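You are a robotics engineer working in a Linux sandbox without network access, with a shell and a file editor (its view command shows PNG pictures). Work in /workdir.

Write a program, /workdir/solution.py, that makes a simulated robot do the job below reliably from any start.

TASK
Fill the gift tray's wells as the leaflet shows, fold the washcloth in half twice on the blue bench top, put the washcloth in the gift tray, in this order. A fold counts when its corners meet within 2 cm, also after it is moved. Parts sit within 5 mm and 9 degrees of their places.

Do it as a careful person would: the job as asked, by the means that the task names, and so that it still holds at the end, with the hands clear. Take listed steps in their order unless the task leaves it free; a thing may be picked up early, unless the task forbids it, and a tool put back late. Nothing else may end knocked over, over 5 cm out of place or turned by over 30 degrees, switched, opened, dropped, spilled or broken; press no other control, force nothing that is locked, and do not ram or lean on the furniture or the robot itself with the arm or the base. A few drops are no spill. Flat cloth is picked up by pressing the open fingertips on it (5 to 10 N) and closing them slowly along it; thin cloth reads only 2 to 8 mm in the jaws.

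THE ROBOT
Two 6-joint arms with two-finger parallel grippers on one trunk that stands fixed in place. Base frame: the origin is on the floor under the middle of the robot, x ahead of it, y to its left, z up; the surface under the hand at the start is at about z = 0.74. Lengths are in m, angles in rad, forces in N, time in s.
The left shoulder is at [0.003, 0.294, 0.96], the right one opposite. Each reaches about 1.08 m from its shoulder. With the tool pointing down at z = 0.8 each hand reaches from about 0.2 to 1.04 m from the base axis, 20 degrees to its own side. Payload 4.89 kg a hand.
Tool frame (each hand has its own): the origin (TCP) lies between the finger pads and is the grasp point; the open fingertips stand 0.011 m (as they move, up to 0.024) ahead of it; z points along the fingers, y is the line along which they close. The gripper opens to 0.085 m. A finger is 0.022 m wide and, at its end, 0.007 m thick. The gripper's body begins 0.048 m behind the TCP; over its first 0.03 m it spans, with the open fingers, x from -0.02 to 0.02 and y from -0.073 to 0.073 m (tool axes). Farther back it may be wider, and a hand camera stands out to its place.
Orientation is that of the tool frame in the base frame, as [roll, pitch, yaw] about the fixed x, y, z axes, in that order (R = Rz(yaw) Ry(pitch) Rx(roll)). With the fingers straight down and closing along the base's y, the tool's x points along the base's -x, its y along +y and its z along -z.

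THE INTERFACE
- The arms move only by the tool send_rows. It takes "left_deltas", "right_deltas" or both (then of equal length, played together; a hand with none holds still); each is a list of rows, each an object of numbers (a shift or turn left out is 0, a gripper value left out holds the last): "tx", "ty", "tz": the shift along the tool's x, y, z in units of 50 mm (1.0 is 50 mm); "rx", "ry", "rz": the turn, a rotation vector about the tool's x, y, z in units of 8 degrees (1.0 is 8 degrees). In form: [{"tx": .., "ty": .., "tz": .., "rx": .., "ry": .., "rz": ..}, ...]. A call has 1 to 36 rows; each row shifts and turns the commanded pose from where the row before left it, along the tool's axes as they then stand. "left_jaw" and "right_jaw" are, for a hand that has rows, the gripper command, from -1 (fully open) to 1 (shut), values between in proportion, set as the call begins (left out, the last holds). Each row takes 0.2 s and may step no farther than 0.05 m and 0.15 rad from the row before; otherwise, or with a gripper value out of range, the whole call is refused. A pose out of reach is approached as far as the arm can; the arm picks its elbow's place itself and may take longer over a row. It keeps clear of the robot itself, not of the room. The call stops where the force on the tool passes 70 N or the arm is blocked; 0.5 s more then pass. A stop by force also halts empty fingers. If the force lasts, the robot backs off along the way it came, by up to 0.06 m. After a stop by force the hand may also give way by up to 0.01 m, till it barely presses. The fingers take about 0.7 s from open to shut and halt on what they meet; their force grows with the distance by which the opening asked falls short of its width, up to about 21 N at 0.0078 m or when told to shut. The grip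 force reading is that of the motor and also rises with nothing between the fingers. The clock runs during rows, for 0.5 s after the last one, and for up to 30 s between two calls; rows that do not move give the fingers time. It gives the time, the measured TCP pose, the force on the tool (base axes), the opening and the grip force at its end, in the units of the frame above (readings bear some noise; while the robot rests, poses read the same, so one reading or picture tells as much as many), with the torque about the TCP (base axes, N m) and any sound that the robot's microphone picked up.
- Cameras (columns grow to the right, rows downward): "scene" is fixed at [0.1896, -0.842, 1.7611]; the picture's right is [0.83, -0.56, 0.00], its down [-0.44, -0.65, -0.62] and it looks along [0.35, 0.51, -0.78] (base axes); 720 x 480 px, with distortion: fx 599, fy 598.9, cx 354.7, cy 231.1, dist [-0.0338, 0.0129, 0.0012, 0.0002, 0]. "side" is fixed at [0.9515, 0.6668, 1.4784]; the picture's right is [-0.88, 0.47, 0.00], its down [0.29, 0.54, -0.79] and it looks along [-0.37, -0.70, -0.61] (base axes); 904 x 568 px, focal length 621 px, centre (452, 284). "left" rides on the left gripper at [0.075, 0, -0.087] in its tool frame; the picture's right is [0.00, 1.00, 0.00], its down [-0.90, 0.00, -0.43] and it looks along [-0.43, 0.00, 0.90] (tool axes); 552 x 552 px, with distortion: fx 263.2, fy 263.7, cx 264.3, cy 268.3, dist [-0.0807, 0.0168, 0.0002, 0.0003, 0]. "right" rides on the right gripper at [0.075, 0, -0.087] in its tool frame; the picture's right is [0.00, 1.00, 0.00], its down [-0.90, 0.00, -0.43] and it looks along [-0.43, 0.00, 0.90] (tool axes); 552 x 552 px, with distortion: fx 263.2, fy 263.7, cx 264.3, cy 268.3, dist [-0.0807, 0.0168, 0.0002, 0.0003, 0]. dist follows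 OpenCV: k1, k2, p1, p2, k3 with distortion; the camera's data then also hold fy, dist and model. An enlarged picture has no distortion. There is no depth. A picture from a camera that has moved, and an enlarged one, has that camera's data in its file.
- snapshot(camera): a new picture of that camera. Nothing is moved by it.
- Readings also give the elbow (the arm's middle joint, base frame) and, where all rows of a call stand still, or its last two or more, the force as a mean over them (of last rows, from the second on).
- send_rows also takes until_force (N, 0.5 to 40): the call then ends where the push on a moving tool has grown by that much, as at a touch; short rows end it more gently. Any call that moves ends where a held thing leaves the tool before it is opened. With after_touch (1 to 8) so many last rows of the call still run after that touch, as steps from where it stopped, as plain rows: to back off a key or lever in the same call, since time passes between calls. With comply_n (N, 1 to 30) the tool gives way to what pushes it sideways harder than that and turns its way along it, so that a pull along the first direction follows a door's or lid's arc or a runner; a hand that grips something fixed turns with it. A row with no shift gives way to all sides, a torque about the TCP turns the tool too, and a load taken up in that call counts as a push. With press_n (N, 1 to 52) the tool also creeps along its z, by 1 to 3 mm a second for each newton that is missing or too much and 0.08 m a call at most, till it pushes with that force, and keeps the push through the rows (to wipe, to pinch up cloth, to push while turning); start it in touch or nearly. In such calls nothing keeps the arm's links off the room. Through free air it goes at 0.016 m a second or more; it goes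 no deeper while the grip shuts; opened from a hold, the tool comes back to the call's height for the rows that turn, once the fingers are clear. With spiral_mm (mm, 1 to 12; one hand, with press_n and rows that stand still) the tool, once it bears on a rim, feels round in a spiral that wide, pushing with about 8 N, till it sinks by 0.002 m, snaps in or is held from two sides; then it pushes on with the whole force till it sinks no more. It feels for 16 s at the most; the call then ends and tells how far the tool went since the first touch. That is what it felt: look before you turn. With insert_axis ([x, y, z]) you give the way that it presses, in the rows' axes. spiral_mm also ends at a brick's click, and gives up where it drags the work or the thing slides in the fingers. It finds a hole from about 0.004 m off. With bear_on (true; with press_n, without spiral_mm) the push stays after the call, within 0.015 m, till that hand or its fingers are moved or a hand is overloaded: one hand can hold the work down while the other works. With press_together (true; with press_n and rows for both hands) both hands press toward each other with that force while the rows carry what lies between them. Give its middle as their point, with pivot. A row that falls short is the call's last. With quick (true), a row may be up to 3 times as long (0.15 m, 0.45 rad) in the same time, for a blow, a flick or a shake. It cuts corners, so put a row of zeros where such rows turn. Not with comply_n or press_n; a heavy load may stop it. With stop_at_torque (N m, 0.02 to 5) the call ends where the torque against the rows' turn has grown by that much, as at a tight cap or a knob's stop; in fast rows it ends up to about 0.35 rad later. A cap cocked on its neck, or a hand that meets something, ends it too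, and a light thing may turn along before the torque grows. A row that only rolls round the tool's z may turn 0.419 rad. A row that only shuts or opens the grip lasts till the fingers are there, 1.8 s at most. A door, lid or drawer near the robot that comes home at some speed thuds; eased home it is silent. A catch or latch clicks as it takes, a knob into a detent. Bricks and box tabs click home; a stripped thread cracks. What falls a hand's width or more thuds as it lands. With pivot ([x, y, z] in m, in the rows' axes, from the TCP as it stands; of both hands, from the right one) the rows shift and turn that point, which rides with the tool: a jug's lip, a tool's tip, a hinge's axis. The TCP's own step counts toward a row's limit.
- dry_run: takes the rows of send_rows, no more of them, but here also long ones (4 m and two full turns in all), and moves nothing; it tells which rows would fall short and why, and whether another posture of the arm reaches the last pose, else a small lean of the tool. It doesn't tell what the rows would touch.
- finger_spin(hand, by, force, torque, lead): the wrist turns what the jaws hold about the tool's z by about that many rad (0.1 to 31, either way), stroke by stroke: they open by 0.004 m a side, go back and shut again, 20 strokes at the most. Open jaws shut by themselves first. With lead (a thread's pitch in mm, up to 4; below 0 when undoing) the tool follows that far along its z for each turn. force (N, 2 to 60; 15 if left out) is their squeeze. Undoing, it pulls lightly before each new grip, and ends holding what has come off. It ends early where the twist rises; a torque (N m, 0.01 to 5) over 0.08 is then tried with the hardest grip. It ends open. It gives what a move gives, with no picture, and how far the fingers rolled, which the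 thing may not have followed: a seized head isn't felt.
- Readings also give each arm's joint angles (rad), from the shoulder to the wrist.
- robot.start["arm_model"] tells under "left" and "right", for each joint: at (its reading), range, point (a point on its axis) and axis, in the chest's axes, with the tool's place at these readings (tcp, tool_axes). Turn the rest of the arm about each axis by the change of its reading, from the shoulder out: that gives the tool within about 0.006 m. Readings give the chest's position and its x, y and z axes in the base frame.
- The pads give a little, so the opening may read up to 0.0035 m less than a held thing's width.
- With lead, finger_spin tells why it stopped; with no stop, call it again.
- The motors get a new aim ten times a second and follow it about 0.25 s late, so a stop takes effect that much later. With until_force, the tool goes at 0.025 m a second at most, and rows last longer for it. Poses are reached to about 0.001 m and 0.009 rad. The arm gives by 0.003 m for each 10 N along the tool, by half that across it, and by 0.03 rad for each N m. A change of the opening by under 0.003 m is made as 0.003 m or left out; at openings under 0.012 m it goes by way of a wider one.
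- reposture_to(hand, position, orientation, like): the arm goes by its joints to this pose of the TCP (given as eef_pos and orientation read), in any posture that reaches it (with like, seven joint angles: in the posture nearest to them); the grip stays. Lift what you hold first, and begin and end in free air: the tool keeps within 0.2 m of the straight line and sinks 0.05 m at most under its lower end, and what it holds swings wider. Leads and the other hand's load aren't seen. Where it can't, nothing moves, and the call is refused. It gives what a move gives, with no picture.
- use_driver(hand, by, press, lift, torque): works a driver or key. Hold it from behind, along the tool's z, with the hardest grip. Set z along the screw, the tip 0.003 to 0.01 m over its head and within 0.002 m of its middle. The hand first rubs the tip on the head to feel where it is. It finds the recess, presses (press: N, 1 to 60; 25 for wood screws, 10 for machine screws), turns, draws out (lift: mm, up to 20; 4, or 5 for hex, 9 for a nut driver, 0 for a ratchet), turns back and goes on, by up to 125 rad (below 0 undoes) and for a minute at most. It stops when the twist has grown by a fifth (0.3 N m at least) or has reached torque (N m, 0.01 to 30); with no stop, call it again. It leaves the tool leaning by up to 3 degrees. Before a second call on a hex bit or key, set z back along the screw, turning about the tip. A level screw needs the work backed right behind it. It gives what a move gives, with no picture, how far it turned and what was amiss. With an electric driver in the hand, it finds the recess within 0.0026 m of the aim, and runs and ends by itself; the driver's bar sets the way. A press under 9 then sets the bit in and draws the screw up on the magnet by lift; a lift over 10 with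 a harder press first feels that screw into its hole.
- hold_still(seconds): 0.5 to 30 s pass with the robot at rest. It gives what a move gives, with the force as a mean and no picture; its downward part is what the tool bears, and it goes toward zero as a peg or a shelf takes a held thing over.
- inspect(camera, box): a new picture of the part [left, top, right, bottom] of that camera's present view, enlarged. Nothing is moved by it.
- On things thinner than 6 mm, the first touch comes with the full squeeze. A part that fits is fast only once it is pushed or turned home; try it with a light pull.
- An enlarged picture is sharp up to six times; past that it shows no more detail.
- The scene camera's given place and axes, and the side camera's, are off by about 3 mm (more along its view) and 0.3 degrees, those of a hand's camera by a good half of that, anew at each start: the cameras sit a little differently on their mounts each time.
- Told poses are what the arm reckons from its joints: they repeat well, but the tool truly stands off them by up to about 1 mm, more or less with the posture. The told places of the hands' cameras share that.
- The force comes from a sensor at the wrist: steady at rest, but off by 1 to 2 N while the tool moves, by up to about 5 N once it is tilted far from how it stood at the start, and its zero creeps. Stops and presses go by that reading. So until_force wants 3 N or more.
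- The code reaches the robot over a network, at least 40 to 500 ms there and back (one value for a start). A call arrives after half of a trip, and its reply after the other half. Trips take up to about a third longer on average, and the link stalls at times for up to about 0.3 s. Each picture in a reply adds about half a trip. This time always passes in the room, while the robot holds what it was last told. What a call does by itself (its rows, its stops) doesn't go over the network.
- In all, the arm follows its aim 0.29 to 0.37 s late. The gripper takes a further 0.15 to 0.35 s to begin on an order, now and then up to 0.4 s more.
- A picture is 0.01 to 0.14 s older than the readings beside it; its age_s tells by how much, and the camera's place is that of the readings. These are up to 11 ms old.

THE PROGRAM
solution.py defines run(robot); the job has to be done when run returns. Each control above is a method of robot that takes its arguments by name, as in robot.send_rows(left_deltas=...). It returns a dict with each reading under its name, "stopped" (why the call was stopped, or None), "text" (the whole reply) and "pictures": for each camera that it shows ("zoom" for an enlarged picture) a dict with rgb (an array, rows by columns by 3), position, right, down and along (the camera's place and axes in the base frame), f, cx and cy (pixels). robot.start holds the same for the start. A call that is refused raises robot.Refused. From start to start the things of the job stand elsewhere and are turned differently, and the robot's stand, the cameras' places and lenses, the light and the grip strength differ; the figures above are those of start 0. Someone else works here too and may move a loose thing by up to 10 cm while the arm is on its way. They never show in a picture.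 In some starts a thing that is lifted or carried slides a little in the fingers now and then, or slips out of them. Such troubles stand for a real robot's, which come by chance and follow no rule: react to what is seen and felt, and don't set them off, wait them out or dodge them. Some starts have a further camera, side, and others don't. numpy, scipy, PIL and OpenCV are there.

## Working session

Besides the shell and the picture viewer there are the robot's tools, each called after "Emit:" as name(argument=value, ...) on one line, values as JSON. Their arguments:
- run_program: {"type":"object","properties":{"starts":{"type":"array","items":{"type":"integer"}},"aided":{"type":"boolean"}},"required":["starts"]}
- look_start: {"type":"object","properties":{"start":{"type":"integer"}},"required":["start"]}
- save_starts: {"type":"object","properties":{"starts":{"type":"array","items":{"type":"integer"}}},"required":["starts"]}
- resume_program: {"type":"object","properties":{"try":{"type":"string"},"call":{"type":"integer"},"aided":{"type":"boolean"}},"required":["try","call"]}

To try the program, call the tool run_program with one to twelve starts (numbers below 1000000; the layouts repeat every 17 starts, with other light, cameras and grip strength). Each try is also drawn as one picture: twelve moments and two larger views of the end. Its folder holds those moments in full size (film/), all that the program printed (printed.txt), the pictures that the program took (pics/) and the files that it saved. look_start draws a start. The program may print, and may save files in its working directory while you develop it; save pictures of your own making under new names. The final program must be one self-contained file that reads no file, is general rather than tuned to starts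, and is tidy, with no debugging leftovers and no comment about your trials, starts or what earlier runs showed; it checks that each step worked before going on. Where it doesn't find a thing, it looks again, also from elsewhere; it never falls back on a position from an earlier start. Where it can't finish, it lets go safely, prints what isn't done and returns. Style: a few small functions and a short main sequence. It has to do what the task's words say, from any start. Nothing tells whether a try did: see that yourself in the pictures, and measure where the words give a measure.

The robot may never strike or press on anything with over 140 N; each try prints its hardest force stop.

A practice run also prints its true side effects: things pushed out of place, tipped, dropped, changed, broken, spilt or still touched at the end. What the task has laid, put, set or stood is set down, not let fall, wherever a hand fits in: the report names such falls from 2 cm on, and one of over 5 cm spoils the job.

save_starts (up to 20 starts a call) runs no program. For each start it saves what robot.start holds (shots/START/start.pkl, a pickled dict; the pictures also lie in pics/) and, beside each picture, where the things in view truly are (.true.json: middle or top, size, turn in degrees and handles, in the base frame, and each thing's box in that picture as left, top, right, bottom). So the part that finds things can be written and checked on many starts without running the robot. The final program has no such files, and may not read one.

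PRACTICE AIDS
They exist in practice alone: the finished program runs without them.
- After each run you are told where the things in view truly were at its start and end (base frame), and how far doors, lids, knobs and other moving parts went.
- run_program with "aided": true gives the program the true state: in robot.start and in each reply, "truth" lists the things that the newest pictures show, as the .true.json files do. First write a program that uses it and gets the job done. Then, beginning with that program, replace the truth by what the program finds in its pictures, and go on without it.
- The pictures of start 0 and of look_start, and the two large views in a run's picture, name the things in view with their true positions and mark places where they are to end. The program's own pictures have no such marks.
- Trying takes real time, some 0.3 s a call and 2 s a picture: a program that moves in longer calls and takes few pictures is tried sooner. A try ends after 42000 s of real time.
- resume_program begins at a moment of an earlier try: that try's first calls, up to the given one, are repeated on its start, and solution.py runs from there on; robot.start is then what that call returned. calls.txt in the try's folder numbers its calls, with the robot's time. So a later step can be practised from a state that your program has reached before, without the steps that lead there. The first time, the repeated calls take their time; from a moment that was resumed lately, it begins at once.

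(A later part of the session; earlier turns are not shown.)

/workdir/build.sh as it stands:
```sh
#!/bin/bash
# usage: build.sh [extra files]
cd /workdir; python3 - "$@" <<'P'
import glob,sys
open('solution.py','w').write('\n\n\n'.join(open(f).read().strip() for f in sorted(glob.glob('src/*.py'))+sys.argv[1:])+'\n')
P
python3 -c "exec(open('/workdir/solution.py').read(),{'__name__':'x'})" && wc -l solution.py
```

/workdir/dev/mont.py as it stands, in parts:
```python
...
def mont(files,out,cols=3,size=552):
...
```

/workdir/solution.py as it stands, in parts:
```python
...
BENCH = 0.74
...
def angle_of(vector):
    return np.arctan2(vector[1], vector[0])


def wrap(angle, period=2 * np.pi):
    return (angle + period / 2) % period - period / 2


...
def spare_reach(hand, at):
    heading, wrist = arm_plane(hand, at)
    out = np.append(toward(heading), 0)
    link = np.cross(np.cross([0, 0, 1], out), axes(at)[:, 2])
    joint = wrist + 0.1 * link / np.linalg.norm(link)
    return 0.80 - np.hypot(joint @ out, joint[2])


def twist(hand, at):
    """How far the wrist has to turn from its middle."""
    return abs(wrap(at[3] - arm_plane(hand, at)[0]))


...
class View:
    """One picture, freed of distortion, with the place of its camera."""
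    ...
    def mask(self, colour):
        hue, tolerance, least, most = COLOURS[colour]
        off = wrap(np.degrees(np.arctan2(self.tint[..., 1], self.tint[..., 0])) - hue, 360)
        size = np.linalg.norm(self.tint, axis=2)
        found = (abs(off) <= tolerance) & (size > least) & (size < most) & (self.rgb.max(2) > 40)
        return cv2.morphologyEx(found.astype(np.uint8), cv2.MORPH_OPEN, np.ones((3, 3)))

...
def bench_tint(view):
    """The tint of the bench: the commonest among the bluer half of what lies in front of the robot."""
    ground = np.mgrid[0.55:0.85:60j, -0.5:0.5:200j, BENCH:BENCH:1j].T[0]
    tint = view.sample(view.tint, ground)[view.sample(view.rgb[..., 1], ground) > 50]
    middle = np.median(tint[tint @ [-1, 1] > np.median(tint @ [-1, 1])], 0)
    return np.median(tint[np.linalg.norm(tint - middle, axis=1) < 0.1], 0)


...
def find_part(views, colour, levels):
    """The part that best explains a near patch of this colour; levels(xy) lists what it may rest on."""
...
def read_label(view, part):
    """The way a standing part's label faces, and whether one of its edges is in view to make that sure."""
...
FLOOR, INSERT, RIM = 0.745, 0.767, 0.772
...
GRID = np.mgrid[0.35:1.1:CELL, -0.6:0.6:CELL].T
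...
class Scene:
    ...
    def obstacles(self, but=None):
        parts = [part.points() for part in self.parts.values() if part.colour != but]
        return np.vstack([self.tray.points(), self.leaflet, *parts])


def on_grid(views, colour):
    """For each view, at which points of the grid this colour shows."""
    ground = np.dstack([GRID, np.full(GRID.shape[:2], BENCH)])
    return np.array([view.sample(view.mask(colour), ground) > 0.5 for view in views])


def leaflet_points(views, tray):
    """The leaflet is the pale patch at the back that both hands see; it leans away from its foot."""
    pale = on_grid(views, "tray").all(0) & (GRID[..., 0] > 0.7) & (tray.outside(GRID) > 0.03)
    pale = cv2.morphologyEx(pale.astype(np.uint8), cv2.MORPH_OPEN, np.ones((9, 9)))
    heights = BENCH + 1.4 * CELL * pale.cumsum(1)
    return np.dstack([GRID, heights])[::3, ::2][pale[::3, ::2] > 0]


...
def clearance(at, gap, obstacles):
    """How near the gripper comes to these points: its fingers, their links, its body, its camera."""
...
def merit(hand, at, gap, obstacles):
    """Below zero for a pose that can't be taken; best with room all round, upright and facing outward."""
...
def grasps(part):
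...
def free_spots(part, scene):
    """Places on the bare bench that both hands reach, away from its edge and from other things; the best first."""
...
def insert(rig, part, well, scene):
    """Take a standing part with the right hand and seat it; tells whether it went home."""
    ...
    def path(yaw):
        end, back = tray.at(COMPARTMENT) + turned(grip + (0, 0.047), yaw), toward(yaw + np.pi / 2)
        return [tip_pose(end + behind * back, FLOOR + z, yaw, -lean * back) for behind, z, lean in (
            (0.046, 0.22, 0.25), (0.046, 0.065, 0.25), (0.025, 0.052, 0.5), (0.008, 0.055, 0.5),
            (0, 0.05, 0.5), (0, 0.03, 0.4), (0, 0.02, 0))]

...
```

```bash
cd /workdir && sed -n 700,1040p solution.py
```

```text
    grasp(rig, hand, part, at)
    rig.rise([hand], CARRY)
    return holds(rig, hand, part)


def lower(rig, hand, part, at, slowly_from):
    """Come down on a pose till the load touches; tells whether it is still held."""
    for path in ([leaned_to_reach(hand, raised(at, CARRY))], [raised(at, HOVER)]):
        rig.go(hand, *path, step=0.03)
    if holds(rig, hand, part) and not rig.go(hand, raised(at, at[2] + slowly_from), step=0.02, until_force=6):
        rig.go(hand, raised(at, at[2] - 0.025), step=0.002, until_force=4)
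    return holds(rig, hand, part)


def stand(rig, hand, part, at):
    rig.approach(hand, raised(at, CARRY), step=0.03)
    if holds(rig, hand, part) and lower(rig, hand, part, at, 0.008):
        rig.grip([hand], part.kind.width + SLACK / 2)
    rig.rise([hand], CARRY)


def relay(rig, part, scene):
    """Bring a part to where the right hand can take it standing."""
    hand = plan_relay(part, scene)[0]
    part, _ = look_closely(rig, hand, part, scene.levels, outward(hand, part.xy))
    if part:
        hand, at, goal = plan_relay(part, scene)
        if take(rig, hand, part, at):
            stand(rig, hand, part, carried(at, part, goal))


def aim_at_well(rig, tray, well, yaw):
    """Bring the camera right over a well and measure where the tray is."""
    rig.approach("right", pose(tray.at(well[:2]) + 0.06 * toward(yaw), CARRY, yaw), step=0.03)
    tray, _, misfit = fit_wells([rig.zoom("right", tray.at(well[:2], INSERT), 0.08)], tray, [well])
    return tray if misfit < 0.0005 else None


def seat(rig, part, at):
    """Lower the held part into its well, feeling for the hole if it meets the rim."""
    def home():
        return holds(rig, "right", part) and rig.pose("right")[2] - at[2] < 0.012

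    if lower(rig, "right", part, at, INSERT - FLOOR + 0.006) and not home():
        rig.grip(["right"], None, still=3, press_n=10, spiral_mm=5, insert_axis=list(-axes(at)[2]))
    done = home()
    if done:
        rig.grip(["right"], part.kind.width + SLACK / 2)
    rig.rise(["right"], CARRY)
    return done


def straighten(rig, goal, scene):
    """Check the seated part, and turn it in its well if its label is a little off; tells whether it sits right."""
    for _ in range(3):
        rig.grip(["right"], OPEN)
        part, sure = find_label(rig, goal, lambda xy: [FLOOR], goal.yaw)
        if not part or np.linalg.norm(part.xy - goal.xy) > 0.008:
            return False
        error = wrap(goal.yaw - part.yaw)
        if not sure or abs(error) < 0.08:
            return True
        plan = abs(error) < 0.6 and plan_carry(["right"], part, [replace(part, yaw=goal.yaw)], scene)
        if not plan:
            return False
        _, at, straight = plan
        if grasp(rig, "right", part, at):
            rig.go("right", carried(at, part, straight), until_force=8)
            rig.grip(["right"], part.kind.width + SLACK / 2)
        rig.rise(["right"], CARRY)
    return False


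def insert(rig, part, well, scene):
    """Take a standing part with the right hand and seat it; tells whether it went home."""
    part, sure = find_label(rig, part, scene.levels)
    plan = sure and plan_carry(["right"], part, [scene.tray.seated(part.colour, well)], scene)
    if part and not plan:
        relay(rig, part, scene)
    if not plan or not take(rig, "right", part, plan[1]):
        return False
    _, at, goal = plan
    tray = aim_at_well(rig, scene.tray, well, carried(at, part, goal)[3])
    if tray and holds(rig, "right", part):
        goal = tray.seated(part.colour, well)
        if seat(rig, part, carried(at, part, goal)):
            return straighten(rig, goal, scene)
    if holds(rig, "right", part):
        stand(rig, "right", part, at)
    return False


def fill_wells(rig, wells, seated):
    """Seat one part after the other, with a new look round each time; gives the scene at the end."""
    for _ in range(40):
        scene = survey(rig, seated)
        colour = next((colour for colour in wells if colour not in seated), None)
        if not colour:
            return scene
        part = scene.parts.get(colour)
        if not part:
            raise Trouble(f"can't find the {colour} part")
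        if part.lying or part.z != BENCH or spare_reach("right", pose(part.xy, BENCH, 0)) < 0:
            relay(rig, part, scene)
        elif insert(rig, part, wells[colour], scene):
            seated[colour] = wells[colour]
    raise Trouble(f"the {colour} part doesn't go into its well")


# ---------------------------------------------------------------- handling cloth

# Half the depth and width of the outline: flat, folded once, folded twice.
FLAT, ONCE, TWICE = (0.137, 0.136), (0.067, 0.14), (0.07, 0.07)
RIDGE = 0.018                   # the opening of fingers that hold four layers


def measure_cloth(rig, near):
    """The cloth's outline as seen from right above, looked for at this place first."""
    for _ in range(4):
        rig.approach("right", leaned_to_reach("right", pose(near + [0.02, 0], 1.08, 0), 0.34))
        cloth = find_cloth(rig.look("right"))
        if cloth and np.linalg.norm(cloth.xy - near) < 0.03:
            return cloth
        near = (cloth or survey(rig, {}).cloth).xy
    raise Trouble("can't make out the washcloth")


def measures(cloth, half):
    return abs(cloth.half - half).max() < 0.008


def lies_as_measured(view, cloth):
    """Whether the picture shows the cloth within its outline, and the bench beyond it."""
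    def beyond(colour, z):
        return cloth.outside(view.hit(np.argwhere(view.mask(colour))[::7, ::-1], z))

    cloth_beyond = np.min([beyond("cloth", BENCH + z) for z in (0, 0.015, 0.03)], 0)
    wrong = (abs(cloth_beyond - 0.025) < 0.02).sum() + (beyond("bench", BENCH) < -0.008).sum()
    return wrong < 0.03 * len(cloth_beyond)


def touch_down(rig, cloth, places, gap, force):
    """Press the open fingertips on the cloth, unless it has been moved meanwhile."""
    above = {hand: leaned_to_reach(hand, raised(at, CARRY)) for hand, at in places.items()}
    rig.move({hand: [at] for hand, at in {**PARK, **above}.items()}, gap=gap)
    rig.move({hand: [raised(at, 0.83), at] for hand, at in places.items()}, step=0.03)
    if not lies_as_measured(rig.look("right"), cloth):
        rig.rise(places, CARRY)
        return False
    rig.grip(places, gap, still=5, press_n=force)
    return True


def stroke(rig, hands, start, end, force, drift):
    """Change the opening step by step while pressing; with a drift of one half, one finger stays put."""
    places = {hand: rig.pose(hand) for hand in hands}
    for gap in np.linspace(start, end, int(abs(start - end) / 0.013) + 2)[1:]:
        shift = drift * (start - max(gap, RIDGE))
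        rig.move({hand: [pose(at[:2] + turned((0, shift), at[3]), rig.pose(hand)[2], at[3], at[4:])]
                  for hand, at in places.items()}, gap=gap, still=1 if gap else 2, press_n=force)


def pinch(rig, cloth, places, gap, force, least, drift=0):
    """Gather the cloth between the fingers; tells whether each hand holds at least this much."""
    if not touch_down(rig, cloth, places, gap, force):
        return False
    stroke(rig, places, gap, 0, force, drift)
    if all(rig.gap(hand) > least for hand in places):
        return True
    stroke(rig, places, RIDGE, gap, force, drift)
    rig.rise(places, CARRY)
    return False


# ---------------------------------------------------------------- folding

def swing_over(rig, ends, height, gap):
    """Carry a pinched edge over in an arc, with the fingers turning toward the crease, and lay it down."""
    def arc(*stages):
        return {hand: [tip_pose(at[:2] + share * (ends[hand] - at[:2]), BENCH + z, at[3],
                                lean * toward(angle_of(at[:2] - ends[hand]))) for share, z, lean in stages]
                for hand, at in starts.items()}

    starts = {hand: rig.pose(hand) for hand in ends}
    rig.move(arc((0.05, 0.033, 0), (0.25, 0.82 * height, 0.1), (0.52, height, 0.3), (0.79, 0.73 * height, 0.5)), 0.02)
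    rig.move(arc((1, 0.026, 0.6)), 0.015)
    rig.grip(ends, gap)
    rig.move(arc((1.27, 0.055, 0.6), (1.27, 0.15, 0.3)), 0.03)


def grips_across(cloth, u, v):
    """A pose for each hand, on its own side, with the fingers closing along u and the camera outside."""
    return {hand: pose(cloth.at(u, side * v), 0.772, cloth.yaw - side * np.pi / 2) for hand, side in SIDE.items()}


def far_edge_grips(cloth):
    """The outer fingers stand just beyond the edge, so that they push it into the pinch."""
    return grips_across(cloth, cloth.half[0] - 0.013, cloth.half[1] - 0.03)


def room_to_fold(cloth, obstacles, front):
    """The least that is to spare at this place: of reach, of bench, and round the hands in both folds."""
    grips, left = far_edge_grips(cloth), toward(cloth.yaw + np.pi / 2)
    swung = tip_pose(cloth.at(-0.075, -0.15), BENCH + 0.04, cloth.yaw, 0.6 * left)
    return min(*(spare_reach(hand, at) for hand, at in grips.items()),
               *(cloth.at(-0.14, v)[0] - front + 0.01 for v in (-0.14, 0.14)),
               *(clearance(at, 0.05, obstacles) - 0.015 for at in (*grips.values(), swung)))


def slide(rig, cloth, scene):
    """Slide the flat cloth, squared, to the nearest place with room to fold it."""
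    obstacles, front = scene.obstacles(), scene.front
    goal = max((Cloth(xy, 0, cloth.half) for xy in np.mgrid[0.55:0.8:0.01, -0.1:0.2:0.01].reshape(2, -1).T),
               key=lambda goal: min(room_to_fold(goal, obstacles, front), 0.015)
               - 0.01 * np.linalg.norm(goal.xy - cloth.xy))
    if touch_down(rig, cloth, grips_across(cloth, -0.07, 0.1), 0.03, 5):
        ends = grips_across(goal, -0.07, 0.1)
        rig.move({hand: [raised(at, rig.pose(hand)[2])] for hand, at in ends.items()}, 0.006, press_n=5)
        rig.rise(SIDE, CARRY)
    return goal.xy


def fold_toward_robot(rig, cloth):
    """The upper half lands a little to the right, as it will be the inner one in the second fold."""
    depth, width = cloth.half
    if pinch(rig, cloth, far_edge_grips(cloth), 0.037, 7, 0.002):
        ends = {hand: cloth.at(0.042 - depth, side * (width - 0.03) - 0.007) for hand, side in SIDE.items()}
        swing_over(rig, ends, 0.088, 0.03)
    return cloth.at(-0.06, 0)


def fold_to_the_right(rig, cloth):
    depth, width = cloth.half
    if pinch(rig, cloth, {"right": pose(cloth.at(0.05 - depth, width - 0.028), 0.776, cloth.yaw)}, 0.05, 10, 0.005):
        swing_over(rig, {"right": cloth.at(0.047 - depth, 0.06 - width)}, 0.067, 0.05)
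    return cloth.at(0, -0.06)


def fold_twice(rig, scene):
    """Take the step that the outline calls for, till it is that of the twice folded cloth."""
    near = scene.cloth.xy
    for _ in range(10):
        cloth = measure_cloth(rig, near)
        if measures(cloth, TWICE):
            return cloth
        if measures(cloth, ONCE):
            near = fold_to_the_right(rig, cloth)
        elif not measures(cloth, FLAT):
            raise Trouble("the washcloth lies crooked")
        elif room_to_fold(cloth, scene.obstacles(), scene.front) > 0:
            near = fold_toward_robot(rig, cloth)
        else:
            near = slide(rig, cloth, scene)
    raise Trouble("the washcloth doesn't fold")


# ---------------------------------------------------------------- putting it in the tray

def lowest_layer(rig, cloth):
    """How far the lowest layer ends short of the open edge of the outline, as seen aslant."""
    edge, left = cloth.at(-0.02, -cloth.half[1]), toward(cloth.yaw + np.pi / 2)
    rig.approach("right", pose(edge - 0.15 * left, HOVER, cloth.yaw + np.pi / 2, 0.6 * left))
    view = rig.zoom("right", np.array([*edge, BENCH]), 0.06)
    back = (view.hit(np.argwhere(view.mask("cloth"))[:, ::-1], BENCH) - edge) @ left
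    return np.clip(np.percentile(back, 0.5), 0, 0.02) if len(back) else 0.005


def laying_path(tray, grip):
    """Set the crease down first and the open edge last, across the compartment in the easier direction."""
    def path(yaw):
        end, back = tray.at(COMPARTMENT) + turned(grip + (0, 0.047), yaw), toward(yaw + np.pi / 2)
        return [tip_pose(end + behind * back, FLOOR + z, yaw, -lean * back) for behind, z, lean in (
            (0.046, 0.22, 0.25), (0.046, 0.065, 0.25), (0.025, 0.052, 0.5), (0.008, 0.055, 0.5),
            (0, 0.05, 0.5), (0, 0.03, 0.4), (0, 0.02, 0))]

    def ease(at):
        turn = twist("right", at)
        return min(spare_reach("right", at), WRIST_RANGE - 0.2 - turn, 0.01) - 0.003 * turn

    best = max((path(tray.yaw + turn) for turn in (-np.pi / 2, np.pi / 2)), key=lambda path: min(map(ease, path)))
    return [leaned_to_reach("right", at, TIP) for at in best]


def carry_to_tray(rig, cloth, tray):
    """Pinch all four layers along their open edge, lay them in the tray and smooth the pinch out again."""
    grip = (0.055, 0.0575 + lowest_layer(rig, cloth)) - cloth.half
    if not pinch(rig, cloth, {"right": tip_pose(cloth.at(*grip), 0.76, cloth.yaw)}, OPEN, 10, 0.016, drift=0.5):
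        return cloth.xy
    here = rig.pose("right")[:2]
    rig.go("right", *(pose(here + turned((0, v), cloth.yaw), z, cloth.yaw)
                      for v, z in ((0.008, 0.805), (0.025, 0.822), (0.03, 0.99))), step=0.025)
    path = laying_path(tray, grip)
    rig.go("right", path[0], step=0.035)
    if rig.gap("right") < 0.002:
        return cloth.xy
    rig.go("right", *path[1:5], step=0.015)
    rig.go("right", *path[5:], step=0.008)
    rig.grip(["right"], None, still=4, press_n=11)
    stroke(rig, ["right"], RIDGE, OPEN, 11, drift=0.65)
    rig.rise(["right"], CARRY)
    return tray.at(COMPARTMENT)


def put_in_tray(rig, cloth, seated):
    for _ in range(4):
        tray = survey(rig, seated).tray
        cloth = measure_cloth(rig, carry_to_tray(rig, cloth, tray))
        if not measures(cloth, TWICE):
            raise Trouble("the washcloth's folds have shifted")
        if np.linalg.norm(cloth.xy - tray.at(COMPARTMENT)) < 0.035:
            return
        if tray.outside(cloth.xy) < 0.05:
            raise Trouble("the washcloth lies over the tray's rim")
    raise Trouble("can't pinch all layers of the washcloth")


# ---------------------------------------------------------------- the job

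def stand_back(rig):
    """Set down whatever is still held, and take the hands away."""
    for hand in SIDE:
        if rig.reading[hand + "_grasp_force"] > 10 and rig.gap(hand) > 0.002:
            rig.go(hand, raised(rig.pose(hand), BENCH), step=0.005, until_force=4)
            rig.grip([hand], min(rig.gap(hand) + SLACK, OPEN))
    rig.rise(SIDE, 1.1)
    rig.move({hand: [at] for hand, at in PARK.items()})


def run(robot):
    rig, seated = Rig(robot), {}
    to_do = ["fill the wells", "fold the washcloth twice", "put it in the tray"]
    try:
        calibrate(rig)
        scene = fill_wells(rig, read_leaflet(rig), seated)
        to_do.pop(0)
        cloth = fold_twice(rig, scene)
        to_do.pop(0)
        put_in_tray(rig, cloth, seated)
    except (Trouble, robot.Refused) as trouble:
        print(f"Stopped: {trouble}. Not done: {', '.join(to_do)}.")
    stand_back(rig)
```

View /workdir/runs/028_start3012/film.png

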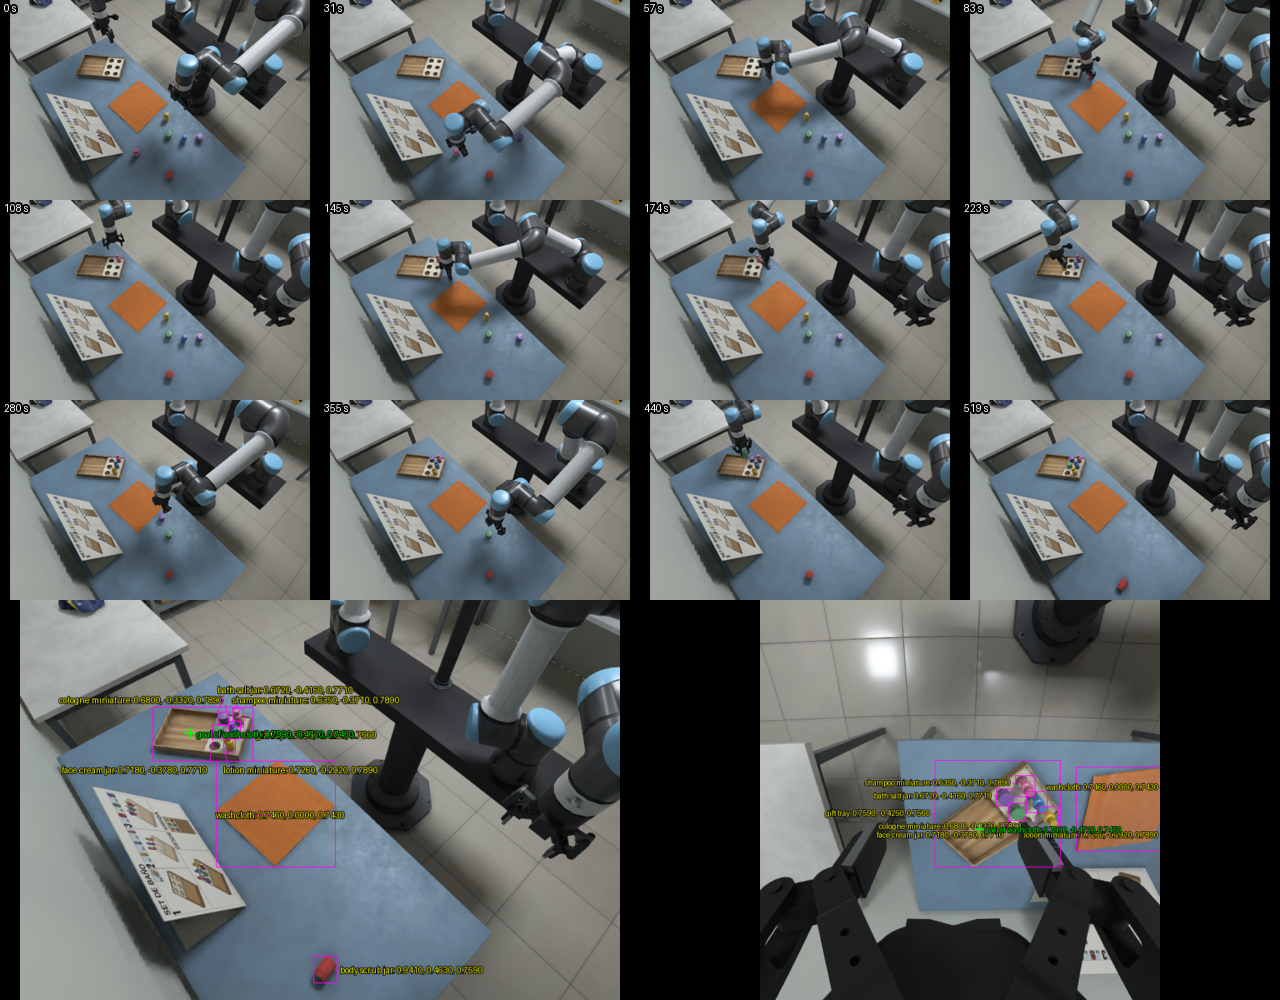

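```bash
cd /workdir; cat runs/028_start3012/printed.txt; tail -60 runs/028_start3012/calls.txt | cut -c1-200; ls runs/028_start3012/pics | tail -20; cat dev/hook.py; cat dev/mont.py
```

```text
Stopped: can't get at the red part. Not done: fill the wells, fold the washcloth twice, put it in the tray.
174 389.7 s send_rows
175 391.9 s send_rows
176 393.8 s send_rows
177 395.8 s send_rows
178 397.0 s send_rows
179 398.4 s send_rows
180 402.6 s send_rows
181 404.9 s send_rows
182 406.4 s send_rows
183 408.4 s send_rows
184 410.8 s send_rows
185 411.1 s snapshot
186 411.6 s snapshot
187 417.0 s send_rows
188 417.4 s inspect
189 420.2 s send_rows
190 420.5 s inspect
191 422.3 s send_rows
192 424.4 s send_rows
193 429.0 s send_rows
194 431.0 s send_rows
195 433.0 s send_rows
196 437.4 s send_rows
197 437.7 s inspect
198 440.1 s send_rows
199 442.3 s send_rows
200 445.6 s send_rows
201 449.8 s send_rows
202 451.3 s send_rows
203 453.3 s send_rows
204 455.0 s send_rows
205 456.5 s send_rows
206 456.9 s inspect
207 459.9 s send_rows
208 461.1 s send_rows
209 465.7 s send_rows
210 467.8 s send_rows
211 469.0 s send_rows
212 470.5 s send_rows
213 472.5 s send_rows
214 474.3 s send_rows
215 477.3 s send_rows
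216 477.6 s inspect
217 481.0 s send_rows
218 481.3 s snapshot
219 481.9 s snapshot
220 487.3 s send_rows
221 487.7 s inspect
222 491.6 s send_rows
223 492.8 s send_rows
224 497.4 s send_rows
225 499.5 s send_rows
226 501.5 s send_rows
227 502.5 s send_rows
228 503.6 s send_rows
229 506.5 s send_rows
230 506.9 s snapshot
231 507.4 s snapshot
232 516.7 s send_rows
233 519.0 s send_rows
226_zoom.json
226_zoom.png
228_zoom.json
228_zoom.png
235_zoom.json
235_zoom.png
245_zoom.json
245_zoom.png
256_zoom.json
256_zoom.png
258_left.json
258_left.png
259_right.json
259_right.png
261_zoom.json
261_zoom.png
271_left.json
271_left.png
272_right.json
272_right.png
# ---- dev hook
import sys as _sys, inspect as _ins, os as _os, traceback as _tb
_T={}; _NAME={'pink':'shampoo miniature','blue':'cologne miniature','yellow':'lotion miniature','purple':'bath salt jar','green':'face cream jar','red':'body scrub jar'}
def _keep(rep):
    for t in rep.get('truth',[]) or []: _T[t['name']+('_top' if 'top' in t else '')]=t
def _who():
    return '/'.join(f.function for f in _ins.stack(0)[:9][::-1] if f.function in _FN)
class _Proxy:
    def __init__(s,r): s.r=r; s.start=r.start; s.Refused=r.Refused; s.n=0; s.pic=0; _keep(r.start)
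    def __getattr__(s,k):
        def call(**kw):
            rep=getattr(s.r,k)(**kw); s.n+=1; _keep(rep)
            if k=='send_rows':
                hs=[h for h in SIDE if h+'_deltas' in kw and (any(len(r)>1 for r in kw[h+'_deltas']) or True)]
                print(' ',s.n,'%.0f'%rep['t'],_who(),len(kw[hs[0]+'_deltas']),*['%s %s g%.1f F%s'%(h[0],np.round(rep[h+'_eef_pos'],4).tolist(),rep[h+'_finger_gap']*1e3,np.round(rep[h+'_ft_force']).astype(int).tolist()) for h in hs],'STOP '+str(rep['stopped']) if rep['stopped'] else '')
                for l in rep['text'].split('\n'):
                    if not l.startswith(('left_','right_','t:','chest','truth','stopped','left joints','right joints')) and l.strip(): print('   TEXT',l[:200])
                if 'washcloth' in _T and any(w in _who() for w in _CLOTH): _C=np.array(_T['washcloth']['own_corners']); print('     cloth',np.round(_C*1e3).astype(int).tolist(),'M%d,%d'%tuple(np.array(_T['washcloth']['centre'][:2])*1e3),_T['washcloth']['top_z'],'S %.0f'%(np.linalg.norm((_C[:,None]-_C)[...,:2],axis=2).max()*1e3))
            else:
                print(' ',s.n,k,_who())
                if any(w in _who() for w in _CLOTH): 
                    import pickle; pickle.dump((next(iter(rep['pictures'].values())),dict(_T),_who()),open('p%03d.pkl'%s.n,'wb'))
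            return rep
        return call
_SAVE=False
_CLOTH=('fold','cloth','pinch','put_in','carry_to','slide')
_FN={k for k,v in list(globals().items()) if callable(v) and not k.startswith('_')}-{'run','fill_well'}
def _wrap(name,show):
    f=globals()[name]
    def g(*a,**k):
        r=f(*a,**k)
        try:
            m=show(r,*a)
            if m: print('>',name,m)
        except Exception as e: print('>',name,'?',repr(e))
        return r
    globals()[name]=g
def _mm(v): return np.round(np.array(v)*1e3,1).tolist()
def _part(P):
    if P is None: return 'None'
    t=_T.get(_NAME[P.colour])
    return '%s %s z%.3f %s'%(P.colour,_mm(P.xy),P.z,'LYING %.2f'%P.yaw if P.lying else '')+(' err %s tilt %s'%(_mm(P.xy-t['centre'][:2]),t['tilt']) if t else '')
_wrap('look_closely',lambda r,*a:_part(r[0]))
_wrap('read_label',lambda r,v,P:'%s rel %.0f'%(r[1],np.degrees(wrap(r[0]-angle_of(v.place[:2]-P.xy))))+(' err %.1f'%wrap(np.degrees(r[0])+90-_T[_NAME[P.colour]]['yaw'],360) if _T else ''))
_wrap('fit_wells',lambda r,*a:'%s %.1f mis %.2f %s'%(_mm(r[0].xy),np.degrees(r[0].yaw),r[2]*1e3,_mm(r[1]))+(' err %s'%_mm(r[0].xy-_T['gift tray']['centre'][:2]) if _T else ''))
_wrap('read_top_view',lambda r,*a:str(r and [round(w[0]/.059) for w in r.values()]))
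_wrap('survey',lambda r,*a:'tray %s %.1f parts %s'%(_mm(r.tray.xy),np.degrees(r.tray.yaw),{c:np.round(p.xy*1e3).tolist()+(['LY%.1f'%p.yaw] if p.lying else [])+([p.z] if p.z!=BENCH else []) for c,p in r.parts.items() if c not in a[1]}))
_wrap('plan_carry',lambda r,h,P,*a:str(r and (r[0],np.round(r[1],3).tolist(),np.round(carried(r[1],P,r[2]),3).tolist())))
_wrap('straighten',lambda r,*a:str(r))
_wrap('lies_as_measured',lambda r,*a:str(r))
_wrap('pinch',lambda r,rig,c,pl,*a:'%s %s'%(r,_mm([rig.gap(h) for h in pl])))
_wrap('grasp',lambda r,*a:str(r))
_wrap('take',lambda r,rig,h,P,at:'%s %s %s %s'%(r,h,P.colour,np.round(at,3).tolist()))
def _seated(r,rig,P,well,sc):
    t=_T.get(_NAME[P.colour]); y=_T.get('gift tray')
    if not t: return '%s %s'%(r,P.colour)
    return '%s %s pos %s z %.3f yaw %.0f tilt %s'%(r,P.colour,_mm(turned(np.subtract(t['centre'],y['centre'])[:2],-np.radians(y['yaw']))-well[:2]),t['foot_top_z'][0],wrap(t['yaw']-y['yaw'],360),t['tilt'])
_wrap('insert',_seated)
_wrap('find_cloth',lambda r,*a:None if 'survey' in _who() else ('None' if r is None else '%s yaw %.1f size %s'%(_mm(r.xy),np.degrees(r.yaw),_mm(2*r.half))+(' true %s'%[_mm(turned(np.array(c[:2])-r.xy,-r.yaw)) for c in _T['washcloth']['own_corners']] if _T else '')))
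_wrap('lowest_layer',lambda r,rig,c:'%.1f'%(r*1e3)+(' true %s'%[round(1e3*float(turned(np.array(q[:2])-c.xy,-c.yaw)[1]+c.half[1]),1) for q in np.array(_T['washcloth']['own_corners'])[[1,2,3,0]]] if _T else ''))
_run=run
def run(robot):
    _sys.stdout=open('log.txt','w',buffering=1)
    try: _run(_Proxy(robot))
    except Exception: _tb.print_exc(file=_sys.stdout); raise
import sys, cv2, numpy as np
def mont(files,out,cols=3,size=552):
    ims=[]
    for f in files:
        im=cv2.imread(f) if isinstance(f,str) else f
        k=size/max(im.shape[:2]); im=cv2.resize(im,None,fx=k,fy=k,interpolation=cv2.INTER_AREA if k<1 else cv2.INTER_CUBIC)
        if isinstance(f,str): cv2.putText(im,'/'.join(f.split('/')[-3::2])[-28:],(4,14),0,0.45,(0,255,255),1)
        ims.append(im)
    H=max(i.shape[0] for i in ims); W=max(i.shape[1] for i in ims)
    ims=[cv2.copyMakeBorder(i,0,H-i.shape[0],0,W-i.shape[1],0) for i in ims]
    cols=min(cols,len(ims))
    while len(ims)%cols: ims.append(ims[0]*0)
    cv2.imwrite(out,np.vstack([np.hstack(ims[i:i+cols]) for i in range(0,len(ims),cols)]))
if __name__=='__main__':
    mont(sys.argv[4:],sys.argv[1],int(sys.argv[2]),int(sys.argv[3]))
```

```bash
cd /workdir && python dev/mont.py /tmp/m.png 3 450 runs/028_start3012/pics/258_left.png runs/028_start3012/pics/261_zoom.png runs/028_start3012/pics/271_left.png; ls runs/028_start3012; ./build.sh dev/hook.py
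```

```text
calls.txt
film
film.png
pics
printed.txt
solution.py
1107 solution.py
```

View /tmp/m.png

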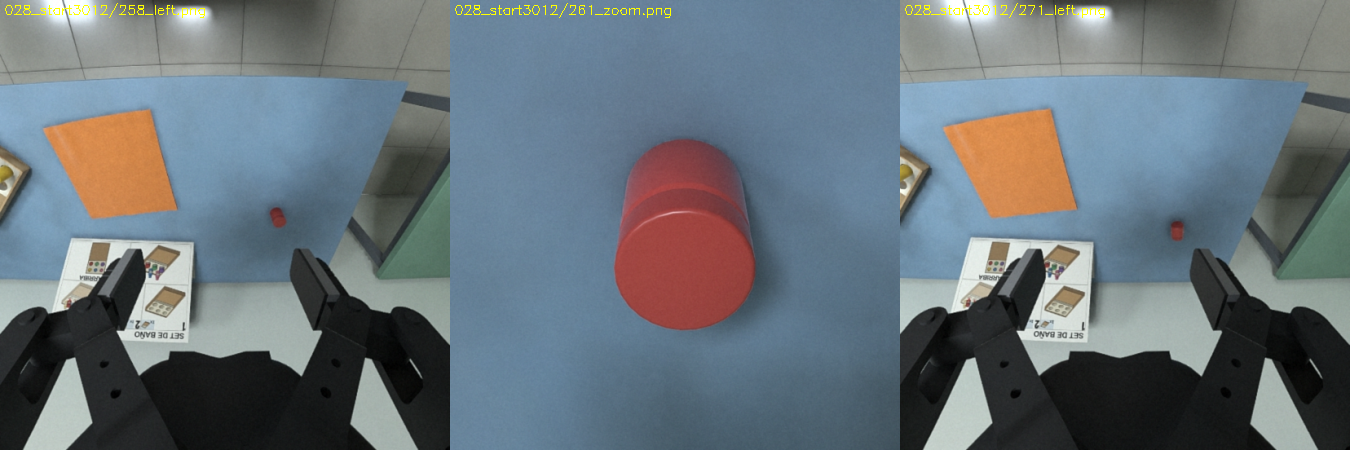

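Emit:
run_program(starts=[3012,3013], aided=true)

```text
start 3012: the program ran to its end; ended at 762 s after 346 calls; force stops 0; side effects: none; picture: runs/029_start3012/film.png
truly, at the start (base frame, m): gift tray middle [0.762, -0.425, 0.756], turned 42.0 degrees; shampoo miniature middle [0.946, 0.25, 0.784], turned 91.0 degrees; cologne miniature middle [0.695, 0.367, 0.784], turned -143.0 degrees; lotion miniature middle [0.68, 0.201, 0.784], turned 59.0 degrees; bath salt jar middle [0.616, 0.421, 0.766], turned 10.0 degrees; face cream jar middle [0.741, 0.29, 0.766], turned -21.0 degrees; body scrub jar middle [0.883, 0.452, 0.766], turned 89.0 degrees; washcloth middle [0.746, 0.0, 0.743], its own corners [[0.593, 0.12, 0.743], [0.626, -0.153, 0.743], [0.901, -0.121, 0.743], [0.869, 0.155, 0.744]], 100% lying open; blue bench top top [0.88, 0.0, 0.74], turned 90.0 degrees; gift tray top [0.804, -0.471, 0.745], turned 42.0 degrees
truly, at the end (base frame, m): gift tray middle [0.759, -0.424, 0.756], turned 42.0 degrees; shampoo miniature middle [0.634, -0.373, 0.789], turned 45.0 degrees; cologne miniature middle [0.678, -0.334, 0.789], turned 42.0 degrees; lotion miniature middle [0.723, -0.293, 0.789], turned 40.0 degrees; bath salt jar middle [0.674, -0.417, 0.771], turned 39.0 degrees; face cream jar middle [0.718, -0.377, 0.771], turned 42.0 degrees; body scrub jar middle [0.764, -0.338, 0.771], turned 41.0 degrees; washcloth middle [0.802, -0.465, 0.757], its own corners [[0.715, -0.454, 0.769], [0.712, -0.466, 0.748], [0.71, -0.465, 0.756], [0.705, -0.464, 0.762]], 26% lying open; blue bench top top [0.88, 0.0, 0.74], turned 90.0 degrees; gift tray top [0.801, -0.47, 0.745], turned 42.0 degrees

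start 3013: the program ran to its end; ended at 634 s after 330 calls; force stops 0; side effects: none; picture: runs/029_start3013/film.png
truly, at the start (base frame, m): gift tray middle [0.746, -0.436, 0.756], turned -83.0 degrees; shampoo miniature middle [0.529, 0.299, 0.784], turned -137.0 degrees; cologne miniature middle [0.714, 0.324, 0.784], turned 45.0 degrees; lotion miniature middle [0.57, 0.429, 0.784], turned -84.0 degrees; bath salt jar middle [0.608, 0.308, 0.766], turned -20.0 degrees; face cream jar middle [0.708, 0.516, 0.766], turned -34.0 degrees; body scrub jar middle [0.58, 0.492, 0.766], turned -85.0 degrees; washcloth middle [0.697, 0.028, 0.743], its own corners [[0.564, 0.17, 0.743], [0.554, -0.105, 0.743], [0.831, -0.116, 0.743], [0.843, 0.161, 0.744]], 100% lying open; blue bench top top [0.83, 0.05, 0.74], turned 90.0 degrees; gift tray top [0.684, -0.443, 0.745], turned -83.0 degrees
truly, at the end (base frame, m): gift tray middle [0.747, -0.436, 0.756], turned -83.0 degrees; shampoo miniature middle [0.861, -0.362, 0.789], turned -79.0 degrees; cologne miniature middle [0.868, -0.422, 0.789], turned -84.0 degrees; lotion miniature middle [0.874, -0.482, 0.789], turned -83.0 degrees; bath salt jar middle [0.802, -0.37, 0.771], turned -83.0 degrees; face cream jar middle [0.808, -0.428, 0.771], turned -85.0 degrees; body scrub jar middle [0.815, -0.487, 0.771], turned -82.0 degrees; washcloth middle [0.682, -0.442, 0.76], its own corners [[0.629, -0.505, 0.767], [0.63, -0.512, 0.748], [0.63, -0.516, 0.756], [0.627, -0.519, 0.762]], 24% lying open; blue bench top top [0.83, 0.05, 0.74], turned 90.0 degrees; gift tray top [0.684, -0.443, 0.745], turned -83.0 degrees
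```

```bash
cd /workdir && ./build.sh >/dev/null; ls dev; cat runs/028_start3012/pics/271_left.json; cat > dev/off.py <<'EOF'
import sys, json, glob, numpy as np, cv2
sys.path.insert(0,'/workdir')
import solution as S
def load(f):
    d=json.load(open(f[:-4]+'.json')); d['rgb']=cv2.imread(f)[...,::-1].copy()
    return d
def pics(run): return sorted(glob.glob('/workdir/runs/%s/pics/*.png'%run))
def tints(run):
    t={}
    for h in S.SIDE:
        f=[p for p in pics(run) if p.endswith(h+'.png') and not p.split('/')[-1].startswith('000')][0]
        t[h]=S.bench_tint(S.View(load(f),np.zeros(6)))
    return t
EOF
cat > /tmp/a.py <<'EOF'
import sys; sys.path.insert(0,'/workdir/dev')
from off import *
from solution import *
run='028_start3012'; T=tints(run); P='/workdir/runs/%s/pics/'%run
views=[View(load(P+'271_left.png'),np.zeros(6),T['left']),View(load(P+'272_right.png'),np.zeros(6),T['right'])]
tray, cloth = (next(filter(None, map(find, views[::-1])), None) for find in (find_tray, find_cloth))
front = GRID[0, on_grid(views, "bench").any(0).sum(0) > 40, 0].min()
scene = Scene(tray, cloth, front, leaflet_points(views[:2], tray), {})
part=find_part(views,'red',scene.levels); print(part, front)
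scene.parts['red']=part
print(free_spots(part,scene))
ob=scene.obstacles('red')
for at in grasps(part): print(np.round(at,3), round(spare_reach('left',at),3), round(twist('left',at),2), round(clearance(at,.054,ob),3), merit('left',at,.054,ob))
EOF
python /tmp/a.py | head -40
```

```text
L.pkl
batch.sh
cl.py
clothonly.py
cs.py
ct.py
d1.py
data.py
e1.py
e10.py
e2.py
e3.py
e4.py
e5.py
e6.py
e7.py
e8.py
e9.py
f2.py
folds.py
hook.py
last.sh
lay.py
layouts.png
lib0.py
m.png
mont.py
pj.py
pk.py
resB.py
scenes0.png
scenes1.png
scenes2.png
src_020
src_021
src_027
starts.py
t1.py
t10.py
t11.py
t12.py
t13.py
t14.py
t15.py
t2.py
t20.py
t21.py
t22.py
t23.py
t24.py
t25.py
t3.py
t30.py
t31.py
t32.py
t4.py
t5.py
t6.py
t7.py
t8.py
t9.py
v1.py
var.py
vis0.py
ws.py
zs.py
{"position": [0.5105, 0.2691, 1.2698], "right": [-0.0006, 1.0, -0.001], "down": [0.7991, 0.001, 0.6012], "along": [0.6012, -0.0004, -0.7991], "f": 263.2, "cx": 264.3, "cy": 268.3, "fy": 263.7, "dist": [-0.0807, 0.0168, 0.0002, 0.0003, 0], "model": "radial", "age_s": 0.015}Traceback (most recent call last):
  File "/tmp/a.py", line 4, in <module>
    run='028_start3012'; T=tints(run); P='/workdir/runs/%s/pics/'%run
                           ~~~~~^^^^^
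  File "/workdir/solution.py", line 202, in tints
    level = np.log(cv2.GaussianBlur(rgb.astype(np.float32), (0, 0), 0.7) + 4)
                                    ^^^^^^^^^^
AttributeError: 'str' object has no attribute 'astype'
```

```bash
cd /workdir && sed -i 's/def tints(run)/def run_tints(run)/' dev/off.py && sed -i 's/T=tints(run)/T=run_tints(run)/' /tmp/a.py && python /tmp/a.py | head -40
```

```text
Part(colour='red', xy=array([0.94245766, 0.46153772]), z=np.float64(0.74), yaw=np.float64(-2.984274573632325), lying=True) 0.53
[array([0.7 , 0.18]), array([0.67, 0.21]), array([0.66, 0.17]), array([ 0.66, -0.2 ]), array([0.64, 0.24]), array([ 0.63, -0.23]), array([0.63, 0.2 ]), array([0.62, 0.16])]
[ 0.925  0.459  0.768 -2.984  0.889  0.141] 0.186 3.09 0.233 -inf
[ 0.927  0.459  0.769 -2.984  0.741  0.118] 0.176 3.09 0.232 -inf
[ 0.934  0.458  0.776 -2.984  0.356  0.31 ] 0.111 3.11 0.212 -inf
[ 0.934  0.46   0.77  -2.984  0.395  0.063] 0.123 3.1 0.228 -inf
[ 0.933  0.463  0.776 -2.984  0.434 -0.184] 0.128 3.02 0.249 -inf
[ 0.943  0.459  0.774 -2.984 -0.039  0.247] 0.016 3.11 0.206 -inf
[ 0.942  0.462  0.767 -2.984  0.    -0.   ] 0.025 3.1 0.222 -inf
[ 0.942  0.464  0.774 -2.984  0.039 -0.247] 0.03 3.03 0.243 -inf
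[ 0.952  0.46   0.776  0.157 -0.434  0.184] -0.095 0.03 0.189 -inf
[ 0.951  0.463  0.77   0.157 -0.395 -0.063] -0.088 0.04 0.22 -inf
[ 0.951  0.465  0.776  0.157 -0.356 -0.31 ] -0.084 0.1 0.238 -inf
```

```bash
cd /workdir && cat > /tmp/b.py <<'EOF'
import sys; sys.path.insert(0,'/workdir/dev')
from off import *
from solution import *
from mont import mont
run=sys.argv[1]; col=sys.argv[2]; T=run_tints(run)
ims=[]
for f in pics(run):
    if not f.endswith('zoom.png'): continue
    v=View(load(f),np.zeros(6),T['right'])
    m=v.mask(col); h,w=m.shape
    if m[h//3:2*h//3,w//3:2*w//3].mean()<0.2: continue
    p=find_part([v],col,lambda xy:[BENCH] if xy[1]>-0.2 else [FLOOR])
    s=''
    if p and not p.lying:
        l,sure=read_label(v,p); s='label %.0f sure %s facing %.0f'%(np.degrees(wrap(l)),sure,np.degrees(angle_of(v.place[:2]-p.xy)))
    print(f[-12:],p and (np.round(p.xy,3),p.lying),s); ims.append(f)
mont(ims,'/tmp/m.png',4,330)
EOF
python /tmp/b.py 028_start3013 green
```

```text
215_zoom.png (array([0.705, 0.516]), False) label -126 sure True facing -171
233_zoom.png (array([ 0.703, -0.17 ]), False) label -179 sure False facing -158
236_zoom.png (array([ 0.702, -0.17 ]), False) label 175 sure True facing -117
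249_zoom.png (array([ 0.799, -0.29 ]), True) 
265_zoom.png (array([ 0.702, -0.169]), True) 
284_zoom.png (array([ 0.701, -0.17 ]), False) label 157 sure True facing -158
301_zoom.png (array([ 0.811, -0.428]), False) label -175 sure True facing 124
```

View /tmp/m.png

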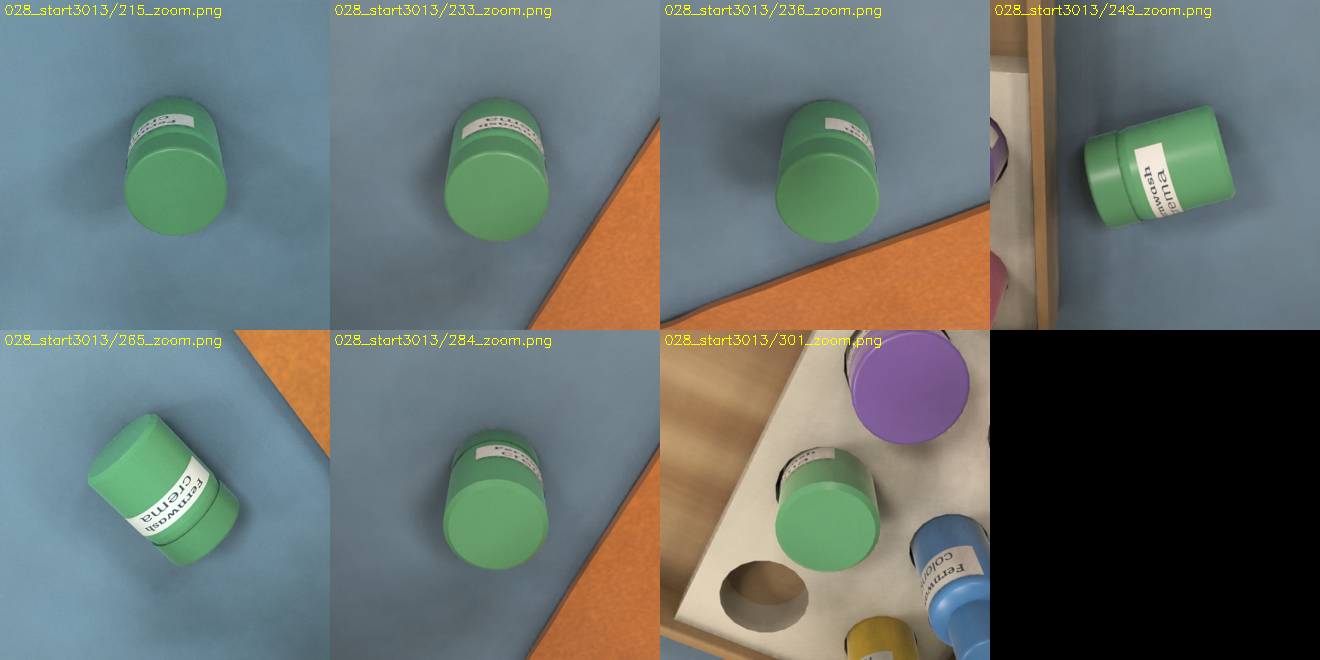

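```bash
cd /workdir && nproc && cat > dev/jars.py <<'EOF'
import sys,pickle,os; sys.path.insert(0,'/workdir/dev')
from off import *
from solution import *
from multiprocessing import Pool
def work(run):
    out=[]
    try: T=run_tints(run)
    except Exception: return out
    for f in pics(run):
        if not f.endswith('zoom.png'): continue
        d=load(f); 
        if d['along'][2]>-0.6: continue
        v=View(d,np.zeros(6),T['right'])
        for col in ('purple','green','red'):
            m=v.mask(col); h,w=m.shape
            if m[h//3:2*h//3,w//3:2*w//3].mean()<0.45: continue
            p=find_part([v],col,lambda xy:[BENCH] if xy[1]>-0.2 else [FLOOR,BENCH])
            if p: out.append((f,T['right'],col,p.xy,p.z,p.yaw,p.lying))
    return out
if __name__=='__main__':
    runs=[r for r in sorted(os.listdir('runs')) if int(r[:3])>=10 and not r.startswith('026')]
    with Pool(int(os.cpu_count())) as P: R=sum(P.map(work,runs,1),[])
    pickle.dump(R,open('dev/jars.pkl','wb')); print(len(R),sum(r[-1] for r in R))
EOF
time OMP_NUM_THREADS=1 python dev/jars.py
```

```text
2
472 9
real	0m55.526s
user	1m46.296s
sys	0m1.413s
```

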